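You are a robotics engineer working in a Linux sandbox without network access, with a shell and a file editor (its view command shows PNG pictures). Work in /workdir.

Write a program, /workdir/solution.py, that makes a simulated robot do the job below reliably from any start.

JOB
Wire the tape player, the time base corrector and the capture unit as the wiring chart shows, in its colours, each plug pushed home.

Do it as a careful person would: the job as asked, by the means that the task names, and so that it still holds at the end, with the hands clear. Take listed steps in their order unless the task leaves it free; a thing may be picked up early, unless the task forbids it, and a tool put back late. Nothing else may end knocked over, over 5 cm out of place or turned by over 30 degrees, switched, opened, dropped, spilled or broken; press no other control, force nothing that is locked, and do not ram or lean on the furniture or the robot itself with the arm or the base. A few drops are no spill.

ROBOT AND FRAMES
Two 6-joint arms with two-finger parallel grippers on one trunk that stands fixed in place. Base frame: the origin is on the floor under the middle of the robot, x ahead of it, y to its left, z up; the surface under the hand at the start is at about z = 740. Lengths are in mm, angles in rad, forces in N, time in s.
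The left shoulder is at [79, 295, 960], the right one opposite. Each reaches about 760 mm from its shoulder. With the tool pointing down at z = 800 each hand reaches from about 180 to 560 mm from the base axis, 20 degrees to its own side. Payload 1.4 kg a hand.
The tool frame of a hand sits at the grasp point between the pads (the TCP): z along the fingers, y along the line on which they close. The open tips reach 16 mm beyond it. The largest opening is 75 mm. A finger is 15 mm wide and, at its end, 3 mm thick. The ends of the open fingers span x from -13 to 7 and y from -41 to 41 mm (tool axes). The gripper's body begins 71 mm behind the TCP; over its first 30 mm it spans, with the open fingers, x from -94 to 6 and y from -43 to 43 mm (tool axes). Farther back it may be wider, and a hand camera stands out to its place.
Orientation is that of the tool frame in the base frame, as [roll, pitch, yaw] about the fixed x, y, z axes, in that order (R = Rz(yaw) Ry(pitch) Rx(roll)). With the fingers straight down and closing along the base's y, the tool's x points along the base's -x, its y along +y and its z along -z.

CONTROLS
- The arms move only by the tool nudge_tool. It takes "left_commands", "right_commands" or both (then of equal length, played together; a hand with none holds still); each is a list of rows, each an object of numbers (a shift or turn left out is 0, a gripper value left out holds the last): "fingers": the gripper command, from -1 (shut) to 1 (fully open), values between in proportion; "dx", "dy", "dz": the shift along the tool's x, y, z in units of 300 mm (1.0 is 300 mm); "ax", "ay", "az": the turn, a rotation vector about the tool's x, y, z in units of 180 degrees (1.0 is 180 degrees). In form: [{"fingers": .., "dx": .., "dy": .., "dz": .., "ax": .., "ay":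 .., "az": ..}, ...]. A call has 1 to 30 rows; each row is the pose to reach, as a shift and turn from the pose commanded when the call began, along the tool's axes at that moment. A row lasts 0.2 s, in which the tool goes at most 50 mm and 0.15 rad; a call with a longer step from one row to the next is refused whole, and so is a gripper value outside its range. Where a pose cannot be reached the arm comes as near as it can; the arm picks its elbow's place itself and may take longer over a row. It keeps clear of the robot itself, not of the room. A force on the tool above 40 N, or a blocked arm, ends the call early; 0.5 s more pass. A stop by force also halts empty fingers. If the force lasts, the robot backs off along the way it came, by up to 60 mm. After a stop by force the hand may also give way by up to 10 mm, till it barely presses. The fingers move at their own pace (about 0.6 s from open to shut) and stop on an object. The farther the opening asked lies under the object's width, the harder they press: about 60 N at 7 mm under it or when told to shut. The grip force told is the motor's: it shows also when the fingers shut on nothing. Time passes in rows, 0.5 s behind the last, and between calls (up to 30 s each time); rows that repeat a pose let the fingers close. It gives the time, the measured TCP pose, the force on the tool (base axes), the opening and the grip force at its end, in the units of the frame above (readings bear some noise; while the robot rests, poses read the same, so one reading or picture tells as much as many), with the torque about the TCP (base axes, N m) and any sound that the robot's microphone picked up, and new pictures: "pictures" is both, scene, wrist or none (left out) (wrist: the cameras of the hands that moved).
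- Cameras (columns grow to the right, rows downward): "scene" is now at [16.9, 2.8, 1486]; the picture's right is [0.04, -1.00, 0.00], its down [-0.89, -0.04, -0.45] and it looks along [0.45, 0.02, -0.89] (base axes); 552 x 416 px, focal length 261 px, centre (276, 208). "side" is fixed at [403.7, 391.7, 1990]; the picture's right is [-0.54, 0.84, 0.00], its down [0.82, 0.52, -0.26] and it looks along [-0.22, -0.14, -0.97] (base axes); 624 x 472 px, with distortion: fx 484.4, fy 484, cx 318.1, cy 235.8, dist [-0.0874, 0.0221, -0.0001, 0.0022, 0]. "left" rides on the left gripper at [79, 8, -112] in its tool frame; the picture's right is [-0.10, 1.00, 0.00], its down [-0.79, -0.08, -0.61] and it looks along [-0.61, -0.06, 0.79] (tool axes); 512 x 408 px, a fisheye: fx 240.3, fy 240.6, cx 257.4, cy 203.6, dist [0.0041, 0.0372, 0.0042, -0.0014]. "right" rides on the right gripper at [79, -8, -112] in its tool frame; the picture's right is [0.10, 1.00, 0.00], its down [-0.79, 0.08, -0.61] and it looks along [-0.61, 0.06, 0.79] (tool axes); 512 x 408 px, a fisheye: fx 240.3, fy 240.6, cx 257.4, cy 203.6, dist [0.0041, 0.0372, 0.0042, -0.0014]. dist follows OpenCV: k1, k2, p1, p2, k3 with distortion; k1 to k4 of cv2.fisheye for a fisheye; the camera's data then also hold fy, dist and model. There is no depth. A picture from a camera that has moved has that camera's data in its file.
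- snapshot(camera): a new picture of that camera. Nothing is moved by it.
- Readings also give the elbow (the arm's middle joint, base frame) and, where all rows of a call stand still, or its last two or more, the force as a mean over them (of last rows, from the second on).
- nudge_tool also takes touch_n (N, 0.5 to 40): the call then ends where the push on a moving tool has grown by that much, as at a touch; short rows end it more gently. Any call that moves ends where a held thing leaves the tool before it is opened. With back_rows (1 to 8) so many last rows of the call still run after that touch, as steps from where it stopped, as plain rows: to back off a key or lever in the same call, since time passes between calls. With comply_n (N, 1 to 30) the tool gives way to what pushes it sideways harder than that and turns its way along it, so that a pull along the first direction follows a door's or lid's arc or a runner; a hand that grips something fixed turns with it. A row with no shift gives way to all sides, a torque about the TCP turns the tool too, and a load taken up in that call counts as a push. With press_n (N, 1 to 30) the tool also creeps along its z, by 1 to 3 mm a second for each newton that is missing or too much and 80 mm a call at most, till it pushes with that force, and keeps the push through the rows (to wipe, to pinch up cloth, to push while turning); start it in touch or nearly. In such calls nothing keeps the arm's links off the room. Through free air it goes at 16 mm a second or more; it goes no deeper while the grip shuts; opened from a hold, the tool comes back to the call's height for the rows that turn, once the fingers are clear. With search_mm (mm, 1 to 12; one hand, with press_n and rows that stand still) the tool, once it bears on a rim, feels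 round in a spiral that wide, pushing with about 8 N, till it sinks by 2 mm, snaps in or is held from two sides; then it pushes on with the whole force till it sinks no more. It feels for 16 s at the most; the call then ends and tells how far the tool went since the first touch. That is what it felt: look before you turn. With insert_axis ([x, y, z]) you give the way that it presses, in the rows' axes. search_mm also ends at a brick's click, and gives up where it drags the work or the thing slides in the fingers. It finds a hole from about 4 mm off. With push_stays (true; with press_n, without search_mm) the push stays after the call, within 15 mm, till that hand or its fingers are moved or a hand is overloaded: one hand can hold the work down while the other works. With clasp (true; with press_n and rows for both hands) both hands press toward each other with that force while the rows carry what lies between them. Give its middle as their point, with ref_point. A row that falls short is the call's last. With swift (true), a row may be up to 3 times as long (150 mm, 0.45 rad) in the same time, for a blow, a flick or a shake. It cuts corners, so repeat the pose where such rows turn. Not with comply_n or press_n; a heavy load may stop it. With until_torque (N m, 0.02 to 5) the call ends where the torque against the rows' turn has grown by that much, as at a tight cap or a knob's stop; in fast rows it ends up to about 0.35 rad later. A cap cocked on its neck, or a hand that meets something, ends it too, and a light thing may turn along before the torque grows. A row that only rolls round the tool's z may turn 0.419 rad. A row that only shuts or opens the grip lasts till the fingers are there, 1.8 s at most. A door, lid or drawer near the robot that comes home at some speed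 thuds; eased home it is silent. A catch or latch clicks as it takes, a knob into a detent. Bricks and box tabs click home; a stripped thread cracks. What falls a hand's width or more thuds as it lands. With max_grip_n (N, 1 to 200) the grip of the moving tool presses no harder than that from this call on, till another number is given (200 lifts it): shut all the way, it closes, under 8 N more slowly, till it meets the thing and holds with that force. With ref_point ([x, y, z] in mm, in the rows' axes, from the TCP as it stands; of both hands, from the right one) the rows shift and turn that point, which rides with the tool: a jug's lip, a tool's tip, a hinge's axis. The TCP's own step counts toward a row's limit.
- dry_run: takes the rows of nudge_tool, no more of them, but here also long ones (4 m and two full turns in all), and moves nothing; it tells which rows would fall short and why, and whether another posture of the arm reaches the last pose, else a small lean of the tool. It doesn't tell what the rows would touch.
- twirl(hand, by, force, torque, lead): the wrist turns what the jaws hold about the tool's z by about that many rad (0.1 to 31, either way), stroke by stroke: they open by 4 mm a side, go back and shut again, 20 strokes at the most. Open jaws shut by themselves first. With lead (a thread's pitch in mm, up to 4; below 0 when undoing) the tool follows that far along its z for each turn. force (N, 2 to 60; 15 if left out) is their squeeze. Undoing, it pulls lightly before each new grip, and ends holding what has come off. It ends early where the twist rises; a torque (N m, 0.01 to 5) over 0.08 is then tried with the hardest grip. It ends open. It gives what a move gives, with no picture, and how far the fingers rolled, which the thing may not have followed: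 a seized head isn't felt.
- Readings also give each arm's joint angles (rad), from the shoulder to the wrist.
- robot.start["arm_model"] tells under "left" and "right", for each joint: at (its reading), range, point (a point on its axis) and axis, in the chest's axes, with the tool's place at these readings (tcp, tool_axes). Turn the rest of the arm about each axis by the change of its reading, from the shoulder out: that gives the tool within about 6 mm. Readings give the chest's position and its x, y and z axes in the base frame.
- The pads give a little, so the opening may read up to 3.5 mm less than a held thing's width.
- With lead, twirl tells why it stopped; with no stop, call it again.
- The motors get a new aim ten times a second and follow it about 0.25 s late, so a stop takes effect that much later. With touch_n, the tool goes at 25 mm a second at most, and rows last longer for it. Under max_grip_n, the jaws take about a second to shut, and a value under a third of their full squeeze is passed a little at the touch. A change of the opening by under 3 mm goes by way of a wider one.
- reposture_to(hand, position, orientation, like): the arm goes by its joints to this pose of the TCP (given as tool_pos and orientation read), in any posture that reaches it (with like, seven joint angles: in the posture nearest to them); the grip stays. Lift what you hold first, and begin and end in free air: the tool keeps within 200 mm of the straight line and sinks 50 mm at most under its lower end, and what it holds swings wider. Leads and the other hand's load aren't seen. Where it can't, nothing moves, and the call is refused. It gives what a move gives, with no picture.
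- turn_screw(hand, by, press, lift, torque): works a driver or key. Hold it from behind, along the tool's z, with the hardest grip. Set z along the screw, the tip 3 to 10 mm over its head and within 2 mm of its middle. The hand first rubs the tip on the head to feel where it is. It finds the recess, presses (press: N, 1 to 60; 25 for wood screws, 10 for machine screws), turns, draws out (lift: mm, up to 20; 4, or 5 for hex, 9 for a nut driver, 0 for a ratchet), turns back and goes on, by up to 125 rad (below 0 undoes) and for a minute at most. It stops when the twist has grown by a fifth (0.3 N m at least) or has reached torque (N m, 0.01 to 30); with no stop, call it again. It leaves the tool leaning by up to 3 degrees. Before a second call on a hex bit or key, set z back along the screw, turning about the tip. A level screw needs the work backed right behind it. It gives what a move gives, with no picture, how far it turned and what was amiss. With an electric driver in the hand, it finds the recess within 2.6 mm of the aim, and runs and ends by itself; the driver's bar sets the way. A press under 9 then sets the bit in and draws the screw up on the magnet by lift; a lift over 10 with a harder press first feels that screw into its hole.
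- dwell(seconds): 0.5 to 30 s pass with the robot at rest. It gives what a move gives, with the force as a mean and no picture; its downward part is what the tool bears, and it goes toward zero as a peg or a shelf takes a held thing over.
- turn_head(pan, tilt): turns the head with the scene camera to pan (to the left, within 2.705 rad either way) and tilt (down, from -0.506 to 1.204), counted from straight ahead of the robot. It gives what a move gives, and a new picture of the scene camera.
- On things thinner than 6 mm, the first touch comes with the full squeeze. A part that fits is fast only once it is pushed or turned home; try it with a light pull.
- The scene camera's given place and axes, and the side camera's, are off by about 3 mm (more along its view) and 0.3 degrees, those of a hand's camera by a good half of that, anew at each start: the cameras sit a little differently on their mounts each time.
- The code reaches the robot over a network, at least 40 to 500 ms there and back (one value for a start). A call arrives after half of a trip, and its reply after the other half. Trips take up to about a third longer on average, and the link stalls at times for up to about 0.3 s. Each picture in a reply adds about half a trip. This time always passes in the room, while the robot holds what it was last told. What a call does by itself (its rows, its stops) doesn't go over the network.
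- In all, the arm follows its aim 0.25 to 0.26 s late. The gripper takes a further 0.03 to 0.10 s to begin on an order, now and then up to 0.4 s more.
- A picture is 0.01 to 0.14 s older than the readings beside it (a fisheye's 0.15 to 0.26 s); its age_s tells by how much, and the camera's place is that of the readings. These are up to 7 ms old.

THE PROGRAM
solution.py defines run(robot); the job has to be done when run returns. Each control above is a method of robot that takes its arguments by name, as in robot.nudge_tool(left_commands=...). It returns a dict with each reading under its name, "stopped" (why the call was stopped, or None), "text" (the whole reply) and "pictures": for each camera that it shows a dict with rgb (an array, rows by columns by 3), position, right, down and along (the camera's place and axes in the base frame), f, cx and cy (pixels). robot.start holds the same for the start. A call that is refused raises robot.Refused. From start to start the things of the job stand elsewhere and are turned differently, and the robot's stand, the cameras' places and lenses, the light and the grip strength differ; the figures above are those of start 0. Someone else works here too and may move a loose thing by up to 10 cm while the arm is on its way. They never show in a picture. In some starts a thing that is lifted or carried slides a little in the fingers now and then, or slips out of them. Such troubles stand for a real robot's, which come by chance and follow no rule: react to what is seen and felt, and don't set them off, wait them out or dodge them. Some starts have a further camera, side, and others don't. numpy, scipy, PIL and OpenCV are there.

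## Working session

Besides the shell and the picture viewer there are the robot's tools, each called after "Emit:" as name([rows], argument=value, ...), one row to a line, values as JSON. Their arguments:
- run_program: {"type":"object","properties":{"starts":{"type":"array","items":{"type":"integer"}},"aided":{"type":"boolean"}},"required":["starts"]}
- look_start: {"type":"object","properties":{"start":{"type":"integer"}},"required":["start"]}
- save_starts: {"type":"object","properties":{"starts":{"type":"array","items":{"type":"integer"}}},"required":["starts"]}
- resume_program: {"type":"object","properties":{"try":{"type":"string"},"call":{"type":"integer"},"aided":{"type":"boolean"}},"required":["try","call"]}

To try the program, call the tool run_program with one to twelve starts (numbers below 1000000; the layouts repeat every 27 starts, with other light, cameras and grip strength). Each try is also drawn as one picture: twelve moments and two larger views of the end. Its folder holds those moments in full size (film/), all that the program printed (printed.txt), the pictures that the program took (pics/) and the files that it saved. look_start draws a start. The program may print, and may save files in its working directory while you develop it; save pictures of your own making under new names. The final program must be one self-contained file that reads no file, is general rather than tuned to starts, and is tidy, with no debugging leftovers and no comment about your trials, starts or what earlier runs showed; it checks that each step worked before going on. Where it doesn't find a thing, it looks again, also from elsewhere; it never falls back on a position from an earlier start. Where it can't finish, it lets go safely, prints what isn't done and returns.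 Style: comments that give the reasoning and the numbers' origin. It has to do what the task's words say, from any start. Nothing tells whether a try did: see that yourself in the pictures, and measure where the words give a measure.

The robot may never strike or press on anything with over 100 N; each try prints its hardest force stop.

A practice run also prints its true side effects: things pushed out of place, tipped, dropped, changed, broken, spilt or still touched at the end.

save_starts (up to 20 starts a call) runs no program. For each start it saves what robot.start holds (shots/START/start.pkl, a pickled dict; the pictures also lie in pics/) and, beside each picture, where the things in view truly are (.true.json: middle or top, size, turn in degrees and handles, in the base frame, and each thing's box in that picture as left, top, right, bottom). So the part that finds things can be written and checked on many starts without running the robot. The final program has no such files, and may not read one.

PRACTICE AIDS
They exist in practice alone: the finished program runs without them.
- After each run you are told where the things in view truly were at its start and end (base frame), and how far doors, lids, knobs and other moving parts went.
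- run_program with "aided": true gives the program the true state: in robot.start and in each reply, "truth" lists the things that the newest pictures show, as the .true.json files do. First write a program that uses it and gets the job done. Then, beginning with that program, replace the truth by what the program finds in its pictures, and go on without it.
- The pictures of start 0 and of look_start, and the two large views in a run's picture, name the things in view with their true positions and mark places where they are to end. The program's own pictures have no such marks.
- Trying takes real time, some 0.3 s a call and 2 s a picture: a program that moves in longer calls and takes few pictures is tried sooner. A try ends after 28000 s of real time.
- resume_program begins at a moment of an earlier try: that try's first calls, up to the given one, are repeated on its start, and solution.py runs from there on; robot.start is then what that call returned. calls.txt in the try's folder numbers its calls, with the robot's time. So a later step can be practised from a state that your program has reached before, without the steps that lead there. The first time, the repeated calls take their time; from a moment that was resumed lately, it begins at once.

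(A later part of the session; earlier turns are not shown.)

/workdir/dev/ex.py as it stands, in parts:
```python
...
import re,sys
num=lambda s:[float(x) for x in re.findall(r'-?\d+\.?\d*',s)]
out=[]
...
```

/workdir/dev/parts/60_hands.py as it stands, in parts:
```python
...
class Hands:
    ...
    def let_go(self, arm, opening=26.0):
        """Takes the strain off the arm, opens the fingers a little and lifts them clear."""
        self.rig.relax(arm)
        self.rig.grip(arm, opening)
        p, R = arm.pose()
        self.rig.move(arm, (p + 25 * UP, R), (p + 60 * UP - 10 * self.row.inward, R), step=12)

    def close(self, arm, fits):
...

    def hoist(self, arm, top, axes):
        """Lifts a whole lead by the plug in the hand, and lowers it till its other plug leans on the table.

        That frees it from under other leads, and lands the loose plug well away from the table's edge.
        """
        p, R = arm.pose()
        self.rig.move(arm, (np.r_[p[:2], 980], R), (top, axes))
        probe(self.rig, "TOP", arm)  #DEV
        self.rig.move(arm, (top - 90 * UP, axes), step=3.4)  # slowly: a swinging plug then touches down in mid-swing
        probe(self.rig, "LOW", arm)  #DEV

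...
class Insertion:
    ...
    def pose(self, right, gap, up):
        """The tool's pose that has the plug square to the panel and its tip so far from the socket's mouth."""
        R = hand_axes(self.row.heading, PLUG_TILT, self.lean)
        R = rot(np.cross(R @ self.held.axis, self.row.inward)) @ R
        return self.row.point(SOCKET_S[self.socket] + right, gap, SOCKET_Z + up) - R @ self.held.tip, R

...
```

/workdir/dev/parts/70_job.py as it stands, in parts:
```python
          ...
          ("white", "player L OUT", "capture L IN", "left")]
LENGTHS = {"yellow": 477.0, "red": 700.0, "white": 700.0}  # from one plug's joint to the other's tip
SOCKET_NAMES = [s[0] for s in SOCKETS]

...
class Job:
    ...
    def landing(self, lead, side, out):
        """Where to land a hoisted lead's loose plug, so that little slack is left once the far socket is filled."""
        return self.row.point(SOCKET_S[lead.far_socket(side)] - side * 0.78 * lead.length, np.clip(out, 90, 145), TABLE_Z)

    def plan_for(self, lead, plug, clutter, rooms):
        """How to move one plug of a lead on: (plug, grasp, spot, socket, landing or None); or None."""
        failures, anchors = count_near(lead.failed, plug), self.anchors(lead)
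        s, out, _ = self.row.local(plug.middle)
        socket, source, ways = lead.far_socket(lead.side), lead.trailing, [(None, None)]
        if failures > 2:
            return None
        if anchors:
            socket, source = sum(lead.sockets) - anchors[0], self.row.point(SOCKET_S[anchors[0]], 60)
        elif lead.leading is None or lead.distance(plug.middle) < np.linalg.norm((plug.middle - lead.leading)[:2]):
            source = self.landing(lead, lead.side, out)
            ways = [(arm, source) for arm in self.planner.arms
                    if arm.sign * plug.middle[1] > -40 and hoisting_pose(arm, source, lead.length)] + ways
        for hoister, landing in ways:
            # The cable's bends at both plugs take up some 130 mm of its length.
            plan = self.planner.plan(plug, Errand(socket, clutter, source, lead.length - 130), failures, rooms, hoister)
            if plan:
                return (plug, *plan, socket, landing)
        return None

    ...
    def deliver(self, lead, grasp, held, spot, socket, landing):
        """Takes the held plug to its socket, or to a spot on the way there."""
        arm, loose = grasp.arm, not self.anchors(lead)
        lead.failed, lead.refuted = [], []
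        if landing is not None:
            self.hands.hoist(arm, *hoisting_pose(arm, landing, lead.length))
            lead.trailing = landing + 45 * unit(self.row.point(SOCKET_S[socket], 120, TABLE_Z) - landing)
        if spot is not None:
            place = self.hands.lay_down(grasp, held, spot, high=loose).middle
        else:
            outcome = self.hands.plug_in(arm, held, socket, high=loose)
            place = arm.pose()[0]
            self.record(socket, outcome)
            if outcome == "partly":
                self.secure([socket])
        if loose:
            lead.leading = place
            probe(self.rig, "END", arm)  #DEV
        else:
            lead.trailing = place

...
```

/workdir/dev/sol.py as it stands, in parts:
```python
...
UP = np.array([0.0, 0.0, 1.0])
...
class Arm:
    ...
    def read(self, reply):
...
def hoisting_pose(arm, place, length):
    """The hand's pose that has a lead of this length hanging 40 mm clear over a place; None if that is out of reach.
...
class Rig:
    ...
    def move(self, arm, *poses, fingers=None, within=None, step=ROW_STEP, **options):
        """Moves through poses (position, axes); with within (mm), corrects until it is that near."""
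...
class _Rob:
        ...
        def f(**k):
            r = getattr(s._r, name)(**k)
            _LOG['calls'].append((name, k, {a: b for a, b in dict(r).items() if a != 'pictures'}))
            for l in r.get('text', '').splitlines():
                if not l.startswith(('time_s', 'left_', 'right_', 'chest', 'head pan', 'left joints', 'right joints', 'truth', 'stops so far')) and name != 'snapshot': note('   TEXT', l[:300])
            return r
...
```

Emit:
run_program(starts=[7,2,13,23], aided=true)

```text
start 7: the program ran to its end; ended at 844 s after 413 calls; force stops 0; side effects: none; picture: runs/018_start7/film.png
truly, at the start (base frame, mm): white lead middle [354.0, -47.0, 742.0]; white plug middle [269.0, 127.0, 747.0], turned -167.0 degrees; white plug middle [309.0, 141.0, 747.0], turned -165.0 degrees; red lead middle [312.0, -159.0, 743.0]; red plug middle [390.0, -336.0, 747.0], turned -155.0 degrees; red plug middle [428.0, -314.0, 747.0], turned -13.0 degrees; yellow lead middle [447.0, 74.0, 743.0]; yellow plug middle [376.0, 174.0, 747.0], turned 43.0 degrees; yellow plug middle [414.0, 192.0, 747.0], turned -163.0 degrees; yellow lead middle [348.0, -298.0, 743.0]; yellow plug middle [278.0, -398.0, 747.0], turned -15.0 degrees; yellow plug middle [317.0, -419.0, 747.0], turned -23.0 degrees
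truly, at the end (base frame, mm): white lead middle [354.0, -91.0, 759.0]; white plug middle [481.0, 170.0, 776.0], turned -88.0 degrees; white plug middle [481.0, -320.0, 776.0], turned 90.0 degrees; red lead middle [347.0, -124.0, 755.0]; red plug middle [481.0, -371.0, 776.0], turned -94.0 degrees; red plug middle [481.0, 120.0, 776.0], turned -91.0 degrees; yellow lead middle [358.0, -76.0, 755.0]; yellow plug middle [471.0, 8.0, 776.0], turned -85.0 degrees; yellow plug middle [471.0, -161.0, 776.0], turned 91.0 degrees; yellow lead middle [356.0, -175.0, 756.0]; yellow plug middle [471.0, -257.0, 776.0], turned -94.0 degrees; yellow plug middle [471.0, -89.0, 776.0], turned 89.0 degrees; wiring chart middle [381.0, 533.0, 873.0], turned -78.0 degrees
All four leads are plugged home.

start 2: the program ran to its end; ended at 931 s after 423 calls; force stops 0; side effects: none; picture: runs/018_start2/film.png
truly, at the start (base frame, mm): white lead middle [177.0, 263.0, 624.0]; white plug middle [247.0, 358.0, 751.0], turned -139.0 degrees; white plug middle [272.0, 309.0, 751.0], turned -79.0 degrees; red lead middle [407.0, -53.0, 742.0]; red plug middle [389.0, -245.0, 747.0], turned 21.0 degrees; red plug middle [431.0, -245.0, 747.0], turned 149.0 degrees; yellow lead middle [375.0, 214.0, 743.0]; yellow plug middle [408.0, 332.0, 747.0], turned -8.0 degrees; yellow plug middle [446.0, 314.0, 747.0], turned 146.0 degrees; yellow lead middle [366.0, -223.0, 743.0]; yellow plug middle [362.0, -334.0, 747.0], turned -9.0 degrees; yellow plug middle [403.0, -343.0, 747.0], turned 163.0 degrees
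truly, at the end (base frame, mm): white lead middle [355.0, 69.0, 761.0]; white plug middle [480.0, 320.0, 776.0], turned -134.0 degrees; white plug middle [481.0, -170.0, 776.0], turned 89.0 degrees; red lead middle [360.0, 22.0, 759.0]; red plug middle [481.0, -221.0, 776.0], turned 87.0 degrees; red plug middle [481.0, 270.0, 776.0], turned 89.0 degrees; yellow lead middle [358.0, 74.0, 754.0]; yellow plug middle [471.0, 158.0, 776.0], turned -89.0 degrees; yellow plug middle [471.0, -11.0, 776.0], turned 86.0 degrees; yellow lead middle [362.0, -44.0, 756.0]; yellow plug middle [471.0, -107.0, 776.0], turned 119.0 degrees; yellow plug middle [471.0, 61.0, 776.0], turned -87.0 degrees; wiring chart middle [375.0, 685.0, 873.0], turned -78.0 degrees
All four leads are plugged home.

start 13: the program ran to its end; ended at 898 s after 394 calls; force stops 0; side effects: none; picture: runs/018_start13/film.png
truly, at the start (base frame, mm): white lead middle [292.0, 138.0, 742.0]; white plug middle [258.0, 328.0, 747.0], turned 176.0 degrees; white plug middle [300.0, 332.0, 747.0], turned 180.0 degrees; red lead middle [392.0, -17.0, 746.0]; red plug middle [419.0, -204.0, 747.0], turned 9.0 degrees; red plug middle [471.0, -195.0, 747.0], turned 19.0 degrees; yellow lead middle [444.0, 246.0, 743.0]; yellow plug middle [374.0, 347.0, 747.0], turned 42.0 degrees; yellow plug middle [413.0, 365.0, 747.0], turned -164.0 degrees; yellow lead middle [372.0, -100.0, 744.0]; yellow plug middle [291.0, -199.0, 747.0], turned 151.0 degrees; yellow plug middle [333.0, -213.0, 747.0], turned 147.0 degrees
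truly, at the end (base frame, mm): white lead middle [344.0, 68.0, 754.0]; white plug middle [481.0, 320.0, 776.0], turned -89.0 degrees; white plug middle [481.0, -170.0, 776.0], turned -90.0 degrees; red lead middle [352.0, 24.0, 761.0]; red plug middle [481.0, -221.0, 776.0], turned 108.0 degrees; red plug middle [481.0, 270.0, 776.0], turned -88.0 degrees; yellow lead middle [357.0, 73.0, 756.0]; yellow plug middle [471.0, 158.0, 776.0], turned -165.0 degrees; yellow plug middle [471.0, -11.0, 776.0], turned -105.0 degrees; yellow lead middle [356.0, -21.0, 756.0]; yellow plug middle [471.0, -107.0, 776.0], turned -95.0 degrees; yellow plug middle [471.0, 61.0, 776.0], turned -91.0 degrees; wiring chart middle [383.0, 684.0, 873.0], turned -78.0 degrees
All four leads are plugged home.

start 23: the program ran to its end; ended at 1174 s after 560 calls; force stops 0; side effects: none; picture: runs/018_start23/film.png
truly, at the start (base frame, mm): white lead middle [219.0, 117.0, 742.0]; white plug middle [216.0, 310.0, 747.0], turned 168.0 degrees; white plug middle [258.0, 306.0, 747.0], turned 170.0 degrees; red lead middle [381.0, -166.0, 743.0]; red plug middle [374.0, -328.0, 747.0], turned -27.0 degrees; red plug middle [409.0, -351.0, 747.0], turned 140.0 degrees; yellow lead middle [311.0, 196.0, 743.0]; yellow plug middle [305.0, 319.0, 747.0], turned 11.0 degrees; yellow plug middle [347.0, 313.0, 747.0], turned 164.0 degrees; yellow lead middle [290.0, -74.0, 743.0]; yellow plug middle [218.0, -175.0, 747.0], turned -19.0 degrees; yellow plug middle [256.0, -193.0, 747.0], turned 146.0 degrees
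truly, at the end (base frame, mm): white lead middle [294.0, 21.0, 757.0]; white plug middle [431.0, -220.0, 776.0], turned 90.0 degrees; white plug middle [431.0, 270.0, 776.0], turned 90.0 degrees; red lead middle [298.0, -33.0, 754.0]; red plug middle [431.0, -271.0, 776.0], turned -90.0 degrees; red plug middle [431.0, 220.0, 776.0], turned 90.0 degrees; yellow lead middle [307.0, 25.0, 756.0]; yellow plug middle [421.0, 108.0, 776.0], turned 68.0 degrees; yellow plug middle [421.0, -61.0, 776.0], turned -54.0 degrees; yellow lead middle [306.0, -69.0, 757.0]; yellow plug middle [421.0, -157.0, 776.0], turned -89.0 degrees; yellow plug middle [421.0, 11.0, 776.0], turned 93.0 degrees; wiring chart middle [333.0, 602.0, 873.0], turned -79.0 degrees
All four leads are plugged home.
```

```bash
cd /workdir/dev; cat > t.sh <<'E'
#!/bin/bash
# t.sh RUN [maxchars]: one-paragraph story of a run
grep -h "PLAN\|FAILED\|OUTCOME\|NOSNAP\|PUSHED\|HAUL\|heard: [tp]\|passed its limit\|rror\|REFUSED\|] grip \|left the tool\|robot's body" /workdir/runs/$1/notes.txt | python3 -c "
import sys,re
o=[]
for l in sys.stdin:
    c=l[1:].split()[0]; l=l.split('] ',1)[1].strip(); n=re.findall(r'-?\d+\.?\d*',l); f=[float(x) for x in n]
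    if l.startswith('PLAN'):
        col=re.search('<(.)',l).group(1); a='L' if 'left' in l else 'R'
        o.append(f'\n[{c}] {n[0]}{col} s{f[7]:.0f},{f[8]:.0f} h{f[4]:.0f} q{f[6]:.2f} {a}'+'^'*('HOIST' in l)+(f' ({f[9]:.0f},{f[10]:.0f},{f[11]:.0f})@{f[12]:.0f}'+(f'r{f[-1]:.0f}' if f[-1]<6 else '')+f'>{f[13]:.0f},{f[14]:.0f},h{f[16]:.0f}' if l.count('<')>1 else ''))
    elif l.startswith('grip'): o.append('w%.0f'%f[0] if not 11<f[0]<15 else '')
    elif 'NOSNAP' in l: o.append('x%.0f'%f[1])
    elif 'passed its' in l: o.append(f'FORCE{f[1]:.0f}@{c}' if f[1] else '')
    elif 'left the tool' in l: o.append('SLIP@'+c)
    elif 's body' in l: o.append('BODY@'+c if not o[-1].startswith('BODY') else '')
    elif 'heard' in l: o.append(l.split('heard: ')[1].upper()+'@'+c)
    elif 'OUTCOME' in l or 'FAILED' in l: o.append(l.split()[-1])
    else: o.append(l[:28])
    o=[x for x in o if x]
s=' '.join(x for x in o if x).replace(' \n','\n')
s=re.sub(r'\n\[\d+\] (\d.) [^\n>]* [LR](\^?) home(?=\n|$)',r' |\1\2 ok',s)
print('$1',s[:${2:-1500}])"
E
for s in 7 2 13 23; do ./t.sh 018_start$s; done; for s in 7 2; do grep PROBE ../runs/018_start$s/notes.txt | python3 -c "
import sys,re,ast
for l in sys.stdin:
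    tag=l.split('PROBE ')[1][:3]; hand=re.search(r'\[([ \d.-]+)\] \[',l.split('PROBE')[1]).group(1); pl=ast.literal_eval(l[l.rindex('[('):] if '[(' in l else '[]')
    print(tag,hand.replace('.','').split(),' '.join(f'{p[0]}{p[1]},{p[2]}'+(f',z{p[3]}t{p[5]}' if p[3]>752 or p[3]<742 else '') for p in pl))
"; done
```

```text
018_start7 
[8] 5y s-21,70 h112 q0.91 L^ (-25,15,0)@12>398,-26,h-65 |5y ok |3y ok |4y^ ok |6y ok |1r^ ok |8r ok
[286] 7w s40,171 h108 q0.93 L^ (-25,-8,0)@12>353,126,h0 |7w ok |0w ok
018_start2 
[8] 5y s8,40 h63 q0.87 L^ (0,35,-10)@12>324,27,h-65 |5y ok |3y ok |4y^ ok |6y ok
[188] 1r s549,54 h-84 q0.85 R^ (0,35,0)@12>350,225,h65 |1r ok |8r ok
[301] 7w s14,224 h30 q0.95 L^ (0,-8,0)@12>350,100,h-65 |7w ok |0w ok
018_start13  |5y^ ok |3y ok
[84] 4y s530,151 h-122 q0.95 R^ (25,-8,0)@12>331,-50,h65 |4y ok |6y ok
[189] 1r s554,53 h-24 q0.86 R^ (0,35,0)@12>357,224,h65 |1r ok |8r ok |7w^ ok |0w ok
018_start23  |5y^ ok |3y ok
[84] 4y s458,178 h-116 q0.91 R^ (25,-8,0)@12>304,-176,h65 w26 failed
[100] 4y s459,179 h-106 q0.93 R^ (25,-8,0)@-12>304,-176,h65 w19 failed
[116] 4y s463,172 h-102 q0.94 R^ (12,-8,0)@22>304,-176,h65 |4y ok |6y ok
[220] 1r s607,22 h-128 q0.91 R^ (25,15,0)@12>305,150,h65 |1r ok
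[309] 8r s574,95 h-126 q0.94 R (180,15,0)@12>280,-275,h-65
[330] 8r s558,143 h-128 q0.95 R (180,-8,0)@12>306,-325,h-65 |8r ok
[395] 7w s-24,180 h87 q0.93 L^ w24 failed
[415] 7w s-25,182 h80 q0.94 L^ (0,15,0)@-12>330,-99,h-65 w27 failed
[435] 7w s-27,222 h85 q0.91 L^ (0,15,10)@12>330,-99,h-65 |7w ok |0w ok
TOP ['-41', '84', '1250'] w42,214 w28,174 r505,92 r483,54 y-55,36,z818t7 y-40,78,z1251t167 y567,204 y588,165
LOW ['-43', '86', '1162'] w42,214 w28,174 r505,92 r483,54 y-41,65,z763t18 y-42,80,z1163t166 y567,204 y588,165
END ['200', '87', '819'] w41,215 w28,175 r505,95 r484,57 y-14,68 y207,61 y567,207 y588,168
END ['335', '32', '841'] w41,214 w29,174 r506,96 r483,57 y99,115 y567,208 y589,169
TOP ['631', '137', '1245'] w41,214 w28,174 r525,92 r456,48 y662,106,z812t9 y638,134,z1261t173
LOW ['634', '139', '1161'] w41,214 w28,174 r525,92 r456,48 y624,131,z762t25 y640,135,z1175t174
END ['263', '34', '841'] w41,214 w28,174 r456,48 y546,141
TOP ['600', '88', '1477'] w41,214 w28,174 r641,89,z798t14 r608,83,z1499t173
LOW ['593', '95', '1396'] w41,214 w28,174 r615,103,z756t65 r600,91,z1420t175
END ['59', '29', '831'] w41,214 w28,174
TOP ['-62', '139', '1475'] w-57,105,z792t2 w-68,142,z1488t143
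LOW ['-58', '153', '1397'] w-75,85,z763t50 w-64,156,z1410t140
END ['40', '126', '820'] w-70,76 w47,108,z758t102
END ['489', '30', '842'] w-53,77
TOP ['-41', '87', '1248'] w-37,232 w12,207 r566,91 r566,49 y-40,89,z825t1 y-43,73,z1261t173 y655,118 y664,77
LOW ['-44', '92', '1169'] w-37,232 w12,207 r566,91 r566,49 y-46,79,z764t7 y-46,78,z1182t175 y655,118 y664,77
END ['295', '153', '822'] w-37,232 w12,207 r567,92 r567,50 y11,76 y306,141 y656,119 y665,78
END ['326', '32', '838'] w-37,233 w12,208 r566,91 r566,49 y117,119 y655,118 y664,77
TOP ['631', '82', '1244'] w-37,231 w12,207 r562,74 r566,50 y664,97,z814t9 y632,73,z1256t173
LOW ['631', '84', '1159'] w-37,231 w12,207 r562,74 r566,50 y659,74,z760t36 y632,75,z1174t173
END ['263', '31', '836'] w-37,233 w12,208 r563,74 r567,50 y455,123
TOP ['594', '82', '1475'] w-37,233 w12,208 r603,81,z795t3 r599,75,z1498t175
LOW ['598', '89', '1389'] w-37,233 w12,208 r623,98,z759t60 r602,82,z1414t176
END ['94', '132', '810'] w-37,233 w12,208 r622,92 r60,122
END ['51', '38', '841'] w-37,233 w12,208 r604,103
TOP ['-56', '139', '1476'] w-57,102,z794t5 w-58,137,z1488t134
LOW ['-58', '154', '1397'] w-77,80,z759t58 w-58,153,z1409t132
END ['230', '128', '824'] w-106,47 w242,112
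END ['482', '34', '833'] w-40,38
```

View /workdir/runs/018_start2/film.png

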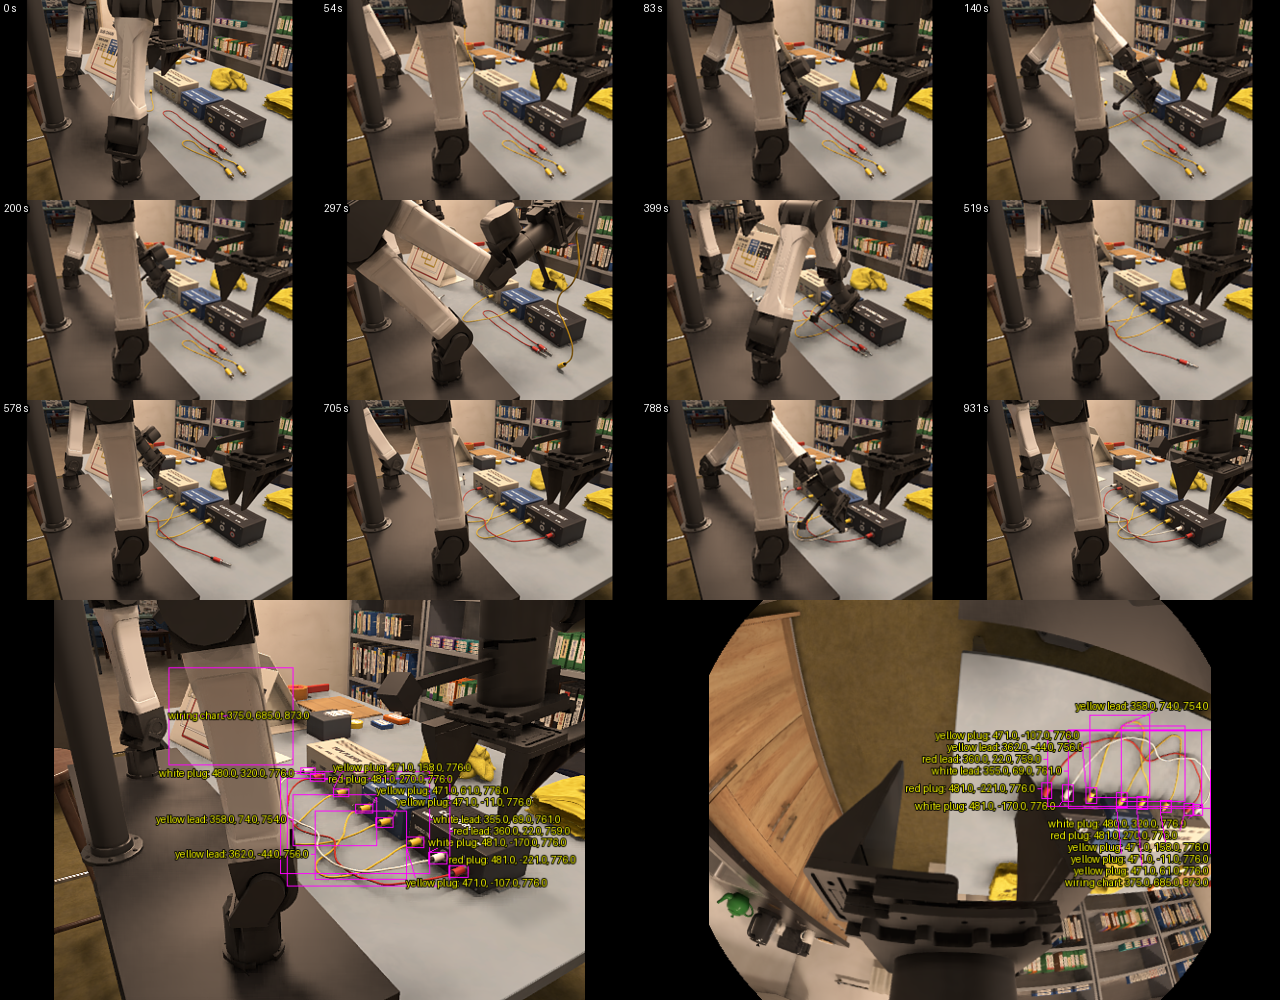

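```bash
cd /workdir/dev; python - <<'E'
p='parts/70_job.py'; s=open(p).read()
s=s.replace('''LENGTHS = {"yellow": 477.0, "red": 700.0, "white": 700.0}  # from one plug's joint to the other's tip''','''LENGTHS = {"yellow": 460.0, "red": 712.0, "white": 712.0}  # of a hanging lead, from the fingers to its lower tip''')
s=s.replace("side * 0.78 * lead.length","side * 0.75 * lead.length")
s=s.replace("self.hands.hoist(arm, *hoisting_pose(arm, landing, lead.length))","self.hands.hoist(arm, held, *hoisting_pose(arm, landing, lead.length))")
s=s.replace("lead.length - 130","lead.length - SLACK").replace("            # The cable's bends at both plugs take up some 130 mm of its length.\n","")
s=s.replace("SOCKET_NAMES = [","SLACK = 130.0  # so much of that goes into the plugs and the bends behind them\nSOCKET_NAMES = [")
open(p,'w').write(s)
p='parts/60_hands.py'; s=open(p).read()
s=s.replace("def hoist(self, arm, top, axes):","def hoist(self, arm, held, top, axes):")
s=s.replace('''        p, R = arm.pose()
        self.rig.move(arm, (np.r_[p[:2], 980], R), (top, axes))''','''        p, R = arm.pose()
        top = top + 55 * (axes @ held.axis) * [1, 1, 0]  # the cable runs on for some 55 mm before it hangs straight
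        self.rig.move(arm, (np.r_[p[:2], 980], R), (top, axes))''')
s=s.replace("(top - 90 * UP, axes), step=3.4)","(top - 75 * UP, axes), step=2.8)")
open(p,'w').write(s)
E
python build.py
```

```text
(no output)
```

Emit:
run_program(starts=[28,32,35,38,41,42,43,44,45,46,48,52])

```text
start 28: the program ran to its end; ended at 1001 s after 465 calls; force stops 0; side effects: none; picture: runs/019_start28/film.png
truly, at the start (base frame, mm): white lead middle [395.0, 85.0, 743.0]; white plug middle [323.0, 261.0, 747.0], turned -166.0 degrees; white plug middle [363.0, 278.0, 747.0], turned -164.0 degrees; red lead middle [452.0, -186.0, 745.0]; red plug middle [454.0, -374.0, 747.0], turned -175.0 degrees; red plug middle [492.0, -378.0, 747.0], turned -176.0 degrees; yellow lead middle [508.0, 123.0, 743.0]; yellow plug middle [482.0, 233.0, 747.0], turned -175.0 degrees; yellow plug middle [522.0, 247.0, 747.0], turned 37.0 degrees; yellow lead middle [422.0, -248.0, 743.0]; yellow plug middle [332.0, -335.0, 747.0], turned 142.0 degrees; yellow plug middle [370.0, -359.0, 747.0], turned 150.0 degrees
truly, at the end (base frame, mm): white lead middle [402.0, 26.0, 757.0]; white plug middle [531.0, 270.0, 776.0], turned -89.0 degrees; white plug middle [531.0, -220.0, 776.0], turned 89.0 degrees; red lead middle [395.0, -29.0, 752.0]; red plug middle [531.0, -271.0, 776.0], turned -92.0 degrees; red plug middle [531.0, 220.0, 776.0], turned -93.0 degrees; yellow lead middle [428.0, 18.0, 760.0]; yellow plug middle [521.0, -61.0, 776.0], turned -96.0 degrees; yellow plug middle [519.0, 107.0, 777.0], turned 110.0 degrees; yellow lead middle [406.0, -65.0, 757.0]; yellow plug middle [521.0, -157.0, 776.0], turned -88.0 degrees; yellow plug middle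 [521.0, 11.0, 776.0], turned 91.0 degrees; wiring chart middle [434.0, 634.0, 873.0], turned -78.0 degrees
All four leads are plugged home.

start 32: the program ran to its end; ended at 1482 s after 731 calls; force stops 0; side effects: none; picture: runs/019_start32/film.png
truly, at the start (base frame, mm): white lead middle [307.0, 59.0, 744.0]; white plug middle [277.0, 251.0, 747.0], turned -15.0 degrees; white plug middle [318.0, 250.0, 748.0], turned -24.0 degrees; red lead middle [502.0, -169.0, 778.0]; red plug middle [404.0, -282.0, 747.0], turned 68.0 degrees; red plug middle [439.0, -307.0, 747.0], turned -35.0 degrees; yellow lead middle [318.0, 225.0, 743.0]; yellow plug middle [360.0, 340.0, 747.0], turned -22.0 degrees; yellow plug middle [397.0, 319.0, 747.0], turned 146.0 degrees; yellow lead middle [314.0, -81.0, 743.0]; yellow plug middle [227.0, -169.0, 747.0], turned 144.0 degrees; yellow plug middle [262.0, -192.0, 747.0], turned -27.0 degrees
truly, at the end (base frame, mm): white lead middle [299.0, 73.0, 755.0]; white plug middle [430.0, 320.0, 776.0], turned -89.0 degrees; white plug middle [431.0, -170.0, 776.0], turned 91.0 degrees; red lead middle [390.0, -17.0, 763.0]; red plug middle [431.0, 270.0, 776.0], turned -90.0 degrees; red plug middle [431.0, -221.0, 776.0], turned 90.0 degrees; yellow lead middle [307.0, 75.0, 755.0]; yellow plug middle [420.0, 158.0, 776.0], turned -84.0 degrees; yellow plug middle [420.0, -11.0, 775.0], turned 79.0 degrees; yellow lead middle [312.0, -5.0, 770.0]; yellow plug middle [420.0, -107.0, 777.0], turned -89.0 degrees; yellow plug middle [421.0, 61.0, 776.0], turned -89.0 degrees; wiring chart middle [324.0, 675.0, 873.0], turned -78.0 degrees
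All four leads are plugged home.

start 35: the program ran to its end; ended at 1036 s after 509 calls; force stops 0; side effects: none; picture: runs/019_start35/film.png
truly, at the start (base frame, mm): white lead middle [289.0, 43.0, 742.0]; white plug middle [224.0, 225.0, 747.0], turned -175.0 degrees; white plug middle [265.0, 235.0, 747.0], turned -171.0 degrees; red lead middle [385.0, -260.0, 743.0]; red plug middle [386.0, -434.0, 747.0], turned -16.0 degrees; red plug middle [396.0, -453.0, 747.0], turned -27.0 degrees; yellow lead middle [375.0, 25.0, 743.0]; yellow plug middle [333.0, 140.0, 747.0], turned 28.0 degrees; yellow plug middle [374.0, 148.0, 747.0], turned -179.0 degrees; yellow lead middle [227.0, -363.0, 743.0]; yellow plug middle [271.0, -478.0, 747.0], turned 39.0 degrees; yellow plug middle [307.0, -457.0, 747.0], turned -156.0 degrees
truly, at the end (base frame, mm): white lead middle [297.0, -87.0, 757.0]; white plug middle [431.0, -320.0, 776.0], turned 90.0 degrees; white plug middle [431.0, 170.0, 776.0], turned -90.0 degrees; red lead middle [306.0, -114.0, 757.0]; red plug middle [431.0, -371.0, 776.0], turned -105.0 degrees; red plug middle [430.0, 120.0, 776.0], turned 86.0 degrees; yellow lead middle [307.0, -77.0, 755.0]; yellow plug middle [421.0, 8.0, 776.0], turned -85.0 degrees; yellow plug middle [420.0, -161.0, 776.0], turned 92.0 degrees; yellow lead middle [306.0, -172.0, 756.0]; yellow plug middle [419.0, -257.0, 776.0], turned -93.0 degrees; yellow plug middle [421.0, -89.0, 776.0], turned -93.0 degrees; wiring chart middle [327.0, 538.0, 873.0], turned -78.0 degrees
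All four leads are plugged home.

start 38: the program ran to its end; ended at 832 s after 389 calls; force stops 0; side effects: none; picture: runs/019_start38/film.png
truly, at the start (base frame, mm): white lead middle [324.0, 93.0, 742.0]; white plug middle [270.0, 279.0, 747.0], turned -177.0 degrees; white plug middle [311.0, 286.0, 747.0], turned -175.0 degrees; red lead middle [454.0, -245.0, 742.0]; red plug middle [424.0, -435.0, 747.0], turned 136.0 degrees; red plug middle [465.0, -437.0, 747.0], turned 173.0 degrees; yellow lead middle [396.0, 131.0, 743.0]; yellow plug middle [354.0, 246.0, 747.0], turned 28.0 degrees; yellow plug middle [396.0, 253.0, 747.0], turned -179.0 degrees; yellow lead middle [271.0, -236.0, 743.0]; yellow plug middle [258.0, -358.0, 747.0], turned 11.0 degrees; yellow plug middle [299.0, -356.0, 747.0], turned 177.0 degrees
truly, at the end (base frame, mm): white lead middle [347.0, -29.0, 755.0]; white plug middle [481.0, 220.0, 776.0], turned 72.0 degrees; white plug middle [481.0, -270.0, 776.0], turned -90.0 degrees; red lead middle [365.0, -74.0, 756.0]; red plug middle [481.0, 170.0, 776.0], turned -90.0 degrees; red plug middle [481.0, -321.0, 776.0], turned -90.0 degrees; yellow lead middle [358.0, -26.0, 755.0]; yellow plug middle [471.0, 58.0, 776.0], turned -97.0 degrees; yellow plug middle [470.0, -111.0, 775.0], turned -79.0 degrees; yellow lead middle [359.0, -121.0, 753.0]; yellow plug middle [470.0, -207.0, 775.0], turned -109.0 degrees; yellow plug middle [471.0, -39.0, 776.0], turned 65.0 degrees; wiring chart middle [384.0, 584.0, 873.0], turned -78.0 degrees
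All four leads are plugged home.

start 41: the program ran to its end; ended at 886 s after 400 calls; force stops 0; side effects: none; picture: runs/019_start41/film.png
truly, at the start (base frame, mm): white lead middle [372.0, 37.0, 742.0]; white plug middle [270.0, 201.0, 747.0], turned -166.0 degrees; white plug middle [308.0, 220.0, 747.0], turned -161.0 degrees; red lead middle [413.0, -202.0, 744.0]; red plug middle [397.0, -383.0, 747.0], turned -10.0 degrees; red plug middle [437.0, -395.0, 747.0], turned 163.0 degrees; yellow lead middle [459.0, 182.0, 743.0]; yellow plug middle [430.0, 301.0, 747.0], turned 21.0 degrees; yellow plug middle [472.0, 304.0, 747.0], turned 175.0 degrees; yellow lead middle [436.0, -346.0, 743.0]; yellow plug middle [393.0, -462.0, 747.0], turned -3.0 degrees; yellow plug middle [434.0, -470.0, 747.0], turned 163.0 degrees
truly, at the end (base frame, mm): white lead middle [343.0, -40.0, 753.0]; white plug middle [481.0, 220.0, 776.0], turned -58.0 degrees; white plug middle [481.0, -270.0, 776.0], turned -90.0 degrees; red lead middle [357.0, -71.0, 763.0]; red plug middle [481.0, 170.0, 776.0], turned -89.0 degrees; red plug middle [481.0, -321.0, 776.0], turned -88.0 degrees; yellow lead middle [363.0, -15.0, 765.0]; yellow plug middle [470.0, -111.0, 777.0], turned -101.0 degrees; yellow plug middle [471.0, 58.0, 776.0], turned 90.0 degrees; yellow lead middle [356.0, -121.0, 759.0]; yellow plug middle [470.0, -207.0, 777.0], turned -84.0 degrees; yellow plug middle [471.0, -39.0, 776.0], turned 91.0 degrees; wiring chart middle [383.0, 603.0, 873.0], turned -79.0 degrees
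All four leads are plugged home.

start 42: the program ran to its end; ended at 857 s after 381 calls; force stops 0; side effects: none; picture: runs/019_start42/film.png
truly, at the start (base frame, mm): white lead middle [259.0, 124.0, 742.0]; white plug middle [275.0, 327.0, 747.0], turned -9.0 degrees; white plug middle [310.0, 293.0, 747.0], turned 6.0 degrees; red lead middle [429.0, -135.0, 742.0]; red plug middle [411.0, -303.0, 747.0], turned -24.0 degrees; red plug middle [447.0, -324.0, 747.0], turned 134.0 degrees; yellow lead middle [315.0, 121.0, 744.0]; yellow plug middle [294.0, 240.0, 747.0], turned 175.0 degrees; yellow plug middle [336.0, 243.0, 747.0], turned 180.0 degrees; yellow lead middle [298.0, -231.0, 743.0]; yellow plug middle [305.0, -354.0, 747.0], turned 21.0 degrees; yellow plug middle [346.0, -344.0, 747.0], turned -174.0 degrees
truly, at the end (base frame, mm): white lead middle [347.0, 18.0, 753.0]; white plug middle [481.0, 270.0, 776.0], turned -79.0 degrees; white plug middle [481.0, -220.0, 776.0], turned -92.0 degrees; red lead middle [359.0, -21.0, 758.0]; red plug middle [481.0, 220.0, 776.0], turned 96.0 degrees; red plug middle [481.0, -271.0, 776.0], turned -85.0 degrees; yellow lead middle [357.0, 24.0, 757.0]; yellow plug middle [471.0, 108.0, 776.0], turned -95.0 degrees; yellow plug middle [470.0, -61.0, 777.0], turned 102.0 degrees; yellow lead middle [361.0, -95.0, 772.0]; yellow plug middle [470.0, -157.0, 776.0], turned -85.0 degrees; yellow plug middle [470.0, 10.0, 776.0], turned -56.0 degrees; wiring chart middle [384.0, 634.0, 873.0], turned -78.0 degrees
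All four leads are plugged home.

start 43: the program ran to its end; ended at 1014 s after 503 calls; force stops 1, the hardest at 40 N; side effects: none; picture: runs/019_start43/film.png
truly, at the start (base frame, mm): white lead middle [223.0, 232.0, 607.0]; white plug middle [285.0, 283.0, 764.0], turned 170.0 degrees; white plug middle [308.0, 205.0, 754.0], turned -144.0 degrees; red lead middle [347.0, -111.0, 744.0]; red plug middle [448.0, -275.0, 747.0], turned -144.0 degrees; red plug middle [481.0, -250.0, 747.0], turned -141.0 degrees; yellow lead middle [382.0, 149.0, 743.0]; yellow plug middle [400.0, 270.0, 747.0], turned 0.0 degrees; yellow plug middle [440.0, 257.0, 747.0], turned 153.0 degrees; yellow lead middle [363.0, -197.0, 743.0]; yellow plug middle [311.0, -309.0, 747.0], turned 142.0 degrees; yellow plug middle [351.0, -320.0, 747.0], turned 159.0 degrees
truly, at the end (base frame, mm): white lead middle [395.0, -28.0, 754.0]; white plug middle [531.0, 220.0, 776.0], turned -86.0 degrees; white plug middle [531.0, -270.0, 776.0], turned 89.0 degrees; red lead middle [407.0, -74.0, 760.0]; red plug middle [530.0, -321.0, 776.0], turned 88.0 degrees; red plug middle [531.0, 170.0, 776.0], turned 85.0 degrees; yellow lead middle [408.0, -27.0, 754.0]; yellow plug middle [521.0, 58.0, 775.0], turned -70.0 degrees; yellow plug middle [521.0, -111.0, 776.0], turned -90.0 degrees; yellow lead middle [406.0, -123.0, 756.0]; yellow plug middle [521.0, -207.0, 776.0], turned -85.0 degrees; yellow plug middle [520.0, -39.0, 777.0], turned 66.0 degrees; wiring chart middle [430.0, 587.0, 873.0], turned -79.0 degrees
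All four leads are plugged home.

start 44: the program ran to its end; ended at 1196 s after 500 calls; force stops 0; side effects: none; picture: runs/019_start44/film.png
truly, at the start (base frame, mm): white lead middle [284.0, -13.0, 742.0]; white plug middle [215.0, 168.0, 747.0], turned -172.0 degrees; white plug middle [256.0, 179.0, 747.0], turned -170.0 degrees; red lead middle [339.0, -327.0, 742.0]; red plug middle [426.0, -500.0, 747.0], turned 175.0 degrees; red plug middle [461.0, -477.0, 747.0], turned -151.0 degrees; yellow lead middle [353.0, 128.0, 743.0]; yellow plug middle [319.0, 246.0, 747.0], turned 24.0 degrees; yellow plug middle [361.0, 251.0, 747.0], turned 178.0 degrees; yellow lead middle [232.0, -353.0, 743.0]; yellow plug middle [288.0, -463.0, 747.0], turned 44.0 degrees; yellow plug middle [322.0, -438.0, 747.0], turned -150.0 degrees
truly, at the end (base frame, mm): white lead middle [319.0, -79.0, 759.0]; white plug middle [431.0, -320.0, 776.0], turned 90.0 degrees; white plug middle [431.0, 170.0, 776.0], turned -91.0 degrees; red lead middle [300.0, -125.0, 757.0]; red plug middle [431.0, -371.0, 776.0], turned -91.0 degrees; red plug middle [431.0, 120.0, 776.0], turned -90.0 degrees; yellow lead middle [308.0, -77.0, 754.0]; yellow plug middle [421.0, 8.0, 776.0], turned -77.0 degrees; yellow plug middle [420.0, -161.0, 775.0], turned -84.0 degrees; yellow lead middle [306.0, -170.0, 756.0]; yellow plug middle [420.0, -257.0, 776.0], turned -89.0 degrees; yellow plug middle [421.0, -89.0, 776.0], turned -86.0 degrees; wiring chart middle [325.0, 526.0, 873.0], turned -78.0 degrees
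All four leads are plugged home.

start 45: the program ran to its end; ended at 813 s after 365 calls; force stops 0; side effects: none; picture: runs/019_start45/film.png
truly, at the start (base frame, mm): white lead middle [278.0, 9.0, 743.0]; white plug middle [254.0, 202.0, 747.0], turned 179.0 degrees; white plug middle [297.0, 199.0, 747.0], turned -176.0 degrees; red lead middle [339.0, -136.0, 743.0]; red plug middle [365.0, -327.0, 747.0], turned 13.0 degrees; red plug middle [407.0, -317.0, 747.0], turned 15.0 degrees; yellow lead middle [384.0, 80.0, 743.0]; yellow plug middle [402.0, 202.0, 747.0], turned -1.0 degrees; yellow plug middle [442.0, 189.0, 747.0], turned 153.0 degrees; yellow lead middle [363.0, -404.0, 743.0]; yellow plug middle [366.0, -518.0, 747.0], turned -1.0 degrees; yellow plug middle [407.0, -522.0, 747.0], turned 172.0 degrees
truly, at the end (base frame, mm): white lead middle [343.0, -88.0, 754.0]; white plug middle [481.0, 170.0, 776.0], turned 34.0 degrees; white plug middle [481.0, -320.0, 776.0], turned -91.0 degrees; red lead middle [348.0, -118.0, 754.0]; red plug middle [481.0, -371.0, 776.0], turned -90.0 degrees; red plug middle [481.0, 120.0, 776.0], turned -93.0 degrees; yellow lead middle [357.0, -77.0, 757.0]; yellow plug middle [471.0, 8.0, 776.0], turned -94.0 degrees; yellow plug middle [470.0, -161.0, 776.0], turned -92.0 degrees; yellow lead middle [356.0, -164.0, 770.0]; yellow plug middle [469.0, -256.0, 777.0], turned -86.0 degrees; yellow plug middle [470.0, -89.0, 777.0], turned -55.0 degrees; wiring chart middle [385.0, 513.0, 873.0], turned -79.0 degrees
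All four leads are plugged home.

start 46: the program ran to its end; ended at 857 s after 421 calls; force stops 0; side effects: none; picture: runs/019_start46/film.png
truly, at the start (base frame, mm): white lead middle [359.0, -17.0, 744.0]; white plug middle [324.0, 175.0, 747.0], turned -172.0 degrees; white plug middle [364.0, 172.0, 747.0], turned -175.0 degrees; red lead middle [333.0, -73.0, 744.0]; red plug middle [393.0, -255.0, 747.0], turned 14.0 degrees; red plug middle [447.0, -233.0, 747.0], turned 27.0 degrees; yellow lead middle [419.0, 133.0, 743.0]; yellow plug middle [434.0, 255.0, 747.0], turned -8.0 degrees; yellow plug middle [474.0, 243.0, 747.0], turned 12.0 degrees; yellow lead middle [306.0, -133.0, 743.0]; yellow plug middle [318.0, -258.0, 747.0], turned 121.0 degrees; yellow plug middle [356.0, -243.0, 747.0], turned -172.0 degrees
truly, at the end (base frame, mm): white lead middle [394.0, -39.0, 757.0]; white plug middle [531.0, 220.0, 776.0], turned -90.0 degrees; white plug middle [530.0, -270.0, 776.0], turned -93.0 degrees; red lead middle [393.0, -70.0, 765.0]; red plug middle [531.0, -321.0, 776.0], turned -90.0 degrees; red plug middle [530.0, 170.0, 776.0], turned 90.0 degrees; yellow lead middle [408.0, -26.0, 755.0]; yellow plug middle [521.0, 58.0, 776.0], turned -91.0 degrees; yellow plug middle [521.0, -111.0, 776.0], turned -88.0 degrees; yellow lead middle [406.0, -123.0, 755.0]; yellow plug middle [521.0, -207.0, 776.0], turned -98.0 degrees; yellow plug middle [520.0, -39.0, 775.0], turned 162.0 degrees; wiring chart middle [426.0, 615.0, 873.0], turned -78.0 degrees
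All four leads are plugged home.

start 48: the program ran to its end; ended at 786 s after 370 calls; force stops 0; side effects: none; picture: runs/019_start48/film.png
truly, at the start (base frame, mm): white lead middle [369.0, 49.0, 742.0]; white plug middle [310.0, 233.0, 747.0], turned -175.0 degrees; white plug middle [351.0, 241.0, 747.0], turned -173.0 degrees; red lead middle [320.0, -303.0, 742.0]; red plug middle [420.0, -461.0, 747.0], turned -142.0 degrees; red plug middle [460.0, -444.0, 747.0], turned -142.0 degrees; yellow lead middle [444.0, 79.0, 743.0]; yellow plug middle [446.0, 202.0, 747.0], turned 14.0 degrees; yellow plug middle [487.0, 194.0, 747.0], turned 159.0 degrees; yellow lead middle [278.0, -330.0, 740.0]; yellow plug middle [309.0, -453.0, 747.0], turned -162.0 degrees; yellow plug middle [325.0, -436.0, 747.0], turned -167.0 degrees
truly, at the end (base frame, mm): white lead middle [397.0, -78.0, 766.0]; white plug middle [531.0, 170.0, 776.0], turned -94.0 degrees; white plug middle [531.0, -320.0, 776.0], turned 90.0 degrees; red lead middle [396.0, -126.0, 755.0]; red plug middle [530.0, -371.0, 776.0], turned 91.0 degrees; red plug middle [531.0, 120.0, 776.0], turned -90.0 degrees; yellow lead middle [407.0, -76.0, 754.0]; yellow plug middle [521.0, 8.0, 776.0], turned -87.0 degrees; yellow plug middle [520.0, -161.0, 776.0], turned -91.0 degrees; yellow lead middle [406.0, -171.0, 756.0]; yellow plug middle [520.0, -257.0, 776.0], turned -89.0 degrees; yellow plug middle [521.0, -89.0, 776.0], turned -90.0 degrees; wiring chart middle [434.0, 534.0, 873.0], turned -78.0 degrees
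All four leads are plugged home.

start 52: the program ran to its end; ended at 780 s after 363 calls; force stops 0; side effects: none; picture: runs/019_start52/film.png
truly, at the start (base frame, mm): white lead middle [216.0, 157.0, 742.0]; white plug middle [210.0, 350.0, 747.0], turned 169.0 degrees; white plug middle [252.0, 347.0, 747.0], turned 171.0 degrees; red lead middle [360.0, -207.0, 742.0]; red plug middle [424.0, -389.0, 747.0], turned 168.0 degrees; red plug middle [462.0, -371.0, 747.0], turned -158.0 degrees; yellow lead middle [283.0, 120.0, 743.0]; yellow plug middle [303.0, 241.0, 747.0], turned 5.0 degrees; yellow plug middle [342.0, 227.0, 747.0], turned 150.0 degrees; yellow lead middle [214.0, -110.0, 743.0]; yellow plug middle [212.0, -233.0, 747.0], turned 17.0 degrees; yellow plug middle [253.0, -227.0, 747.0], turned -178.0 degrees
truly, at the end (base frame, mm): white lead middle [293.0, 12.0, 753.0]; white plug middle [431.0, 270.0, 776.0], turned 95.0 degrees; white plug middle [431.0, -220.0, 776.0], turned -90.0 degrees; red lead middle [301.0, -23.0, 759.0]; red plug middle [431.0, -271.0, 776.0], turned -93.0 degrees; red plug middle [431.0, 220.0, 776.0], turned -90.0 degrees; yellow lead middle [307.0, 21.0, 756.0]; yellow plug middle [421.0, 108.0, 776.0], turned -89.0 degrees; yellow plug middle [420.0, -61.0, 776.0], turned -107.0 degrees; yellow lead middle [306.0, -65.0, 757.0]; yellow plug middle [421.0, -157.0, 776.0], turned -87.0 degrees; yellow plug middle [420.0, 11.0, 777.0], turned -70.0 degrees; wiring chart middle [334.0, 634.0, 873.0], turned -78.0 degrees
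All four leads are plugged home.
```

```bash
cd /workdir/dev; cp -r parts parts019; for s in 28 32 35 38 41 42 43 44 45 46 48 52; do ./t.sh 019_start$s 1500; done
```

```text
019_start28 
[8] 5y s39,53 h112 q0.89 L^ (0,-8,0)@12>428,150,h-65 |5y ok |3y ok
[117] 4y s625,163 h-119 q0.93 R^ (0,15,0)@12>377,-77,h65 |4y ok |6y ok
[219] 1r s630,86 h-49 q0.86 R^ (0,35,0)@12>429,173,h65 |1r ok |8r ok
[336] 7w s146,49 h80 q0.86 L^ (0,15,-10)@44>378,-52,h-0 w6 w5 |7w ok |0w ok
019_start32 
[8] 5y s3,39 h61 q0.89 L^ (0,35,-10)@12>302,27,h-65
[39] 5y s294,121 h-60 q0.92 L x0 x0 home |3y ok
[140] 4y s509,171 h-126 q0.94 R^ (20,-8,-18)@22>326,-178,h64 |4y ok
[202] 6y s436,155 h-4 q0.88 R (0,-8,0)@12>327,-101,h-65 |6y ok
[263] 1r s613,-6 h-131 q0.90 R^ (25,15,0)@12>328,124,h35 w0 failed
[290] 1r s584,26 h-122 q0.89 R^ (12,-8,0)@12>302,-1,h-0
[327] 1r s308,109 h41 q0.83 L POP, POP@341 home
[368] 8r s596,-36 h10 q0.88 R (0,35,18)@-12>302,-226,h-65 w3 w1 failed
[385] 8r s597,-36 h11 q0.89 R (0,35,18)@-12>302,-226,h-65 w3 w1 failed
[402] 8r s599,-36 h11 q0.88 R (0,35,18)@12>302,-226,h-65
[426] 8r s551,140 h-91 q0.93 L x-3 x-3 x-20 partly PUSHED 8 9.91 home |7w^ ok |0w ok |6y^ ok |4y ok
019_start35 
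[8] 5y s24,61 h101 q0.88 L^ (-25,15,0)@12>280,-124,h-65 |5y ok |3y ok |4y^ ok |6y ok
[181] 1r s608,36 h-122 q0.88 R^ (0,15,0)@12>328,76,h65
[215] 1r s81,103 h100 q0.94 R x-4 home |8r ok
[324] 7w s-42,208 h107 q0.93 L^ (-25,15,0)@12>349,-49,h-35 |7w ok
[397] 0w s-6,180 h61 q0.95 R x-3 SLIP@454 SLIP@454 lost |0w ok
019_start38  |5y^ ok |3y ok |4y^ ok |6y ok
[153] 1r s640,62 h-96 q0.89 R^ x-22 partly PUSHED 1 9.97 home |8r ok
[260] 7w s-54,172 h103 q0.95 L^ (-25,35,0)@12>399,-175,h-35
[296] 7w s413,72 h88 q0.83 R (0,15,0)@44>354,-325,h-65 gone |7w ok |0w ok
019_start41  |5y^ ok |3y ok |4y^ ok |6y ok |1r^ ok |8r ok
[250] 7w s11,172 h114 q0.95 L^ (-25,15,0)@12>381,197,h34 |7w ok
[321] 0w s-3,232 h65 q0.97 R x-32 partly PUSHED 0 5.68 home
019_start42  |5y^ ok |3y ok |4y^ ok |6y ok
[158] 1r s559,69 h-124 q0.93 R^ (25,15,0)@12>330,147,h-0 |1r ok |8r ok
[267] 7w s-10,177 h94 q0.93 L^ (-12,35,0)@12>377,-128,h-0 |7w ok |0w ok
019_start43 
[8] 5y s-36,96 h71 q0.93 L^ x-6 home |3y ok |4y^ ok |6y ok
[187] 1r s458,62 h-20 q0.87 R^ (0,35,10)@12>431,151,h35 |1r ok |8r ok
[306] 7w s9,238 h-27 q0.94 L^ (-25,35,0)@12>431,-150,h-35 FORCE40@320 w17 failed
[327] 7w s10,236 h-34 q0.95 L^ (-25,35,0)@-12>431,-150,h-35 w21 failed
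[343] 7w s7,234 h-26 q0.96 L^ (0,35,0)@44>406,-150,h-35 w6 w5
[378] 7w s372,129 h-45 q0.89 R x-22 partly PUSHED 7 9.50 home |0w ok
019_start44  |5y^ ok |3y ok |4y^ ok |6y ok
[164] 1r s636,-18 h-56 q0.91 R^ (0,15,0)@12>328,49,h65 |1r ok |8r ok
[276] 7w s3,176 h108 q0.92 L^ (-25,-8,0)@12>304,149,h-65
[304] 7w s23,129 h-36 q0.92 R (205,-8,0)@12>348,-326,h-65 gone
[320] 7w s24,128 h-36 q0.92 R (205,-8,0)@12>348,-326,h-65 gone
[335] 7w s-85,158 h-50 q0.88 L^ (20,-8,10)@12>278,100,h-65 gone
[346] 7w s-84,157 h-50 q0.89 L^ (0,-8,10)@12>278,100,h-65
[376] 7w s79,164 h-60 q0.89 R (0,-8,0)@12>278,-325,h-65 |7w ok |0w ok
019_start45  |5y^ ok |3y ok |4y^ ok |6y ok |1r^ ok |8r ok
[245] 7w s26,211 h92 q0.94 L^ (-25,15,0)@12>380,-79,h-1 |7w ok |0w ok
019_start46  |5y^ ok |3y ok |4y^ ok |6y ok
[159] 1r s439,92 h-62 q0.87 R^ (0,35,0)@12>430,152,h35 |1r ok |8r ok
[275] 7w s60,172 h100 q0.92 L^ (-25,15,0)@12>431,-23,h-35
[309] 7w s243,93 h-38 q0.86 R x-22 partly PUSHED 7 11.41 home |0w ok
019_start48  |5y^ ok |3y ok |4y^ ok |6y ok |1r^ ok |8r ok
[249] 7w s-58,183 h106 q0.95 L^ (-25,35,0)@12>404,-200,h-35 |7w ok |0w ok
019_start52  |5y^ ok |3y ok |4y^ ok |6y ok
[151] 1r s627,-18 h-64 q0.90 R^ (0,15,0)@12>279,127,h65 |1r ok |8r ok |7w^ ok |0w ok
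```

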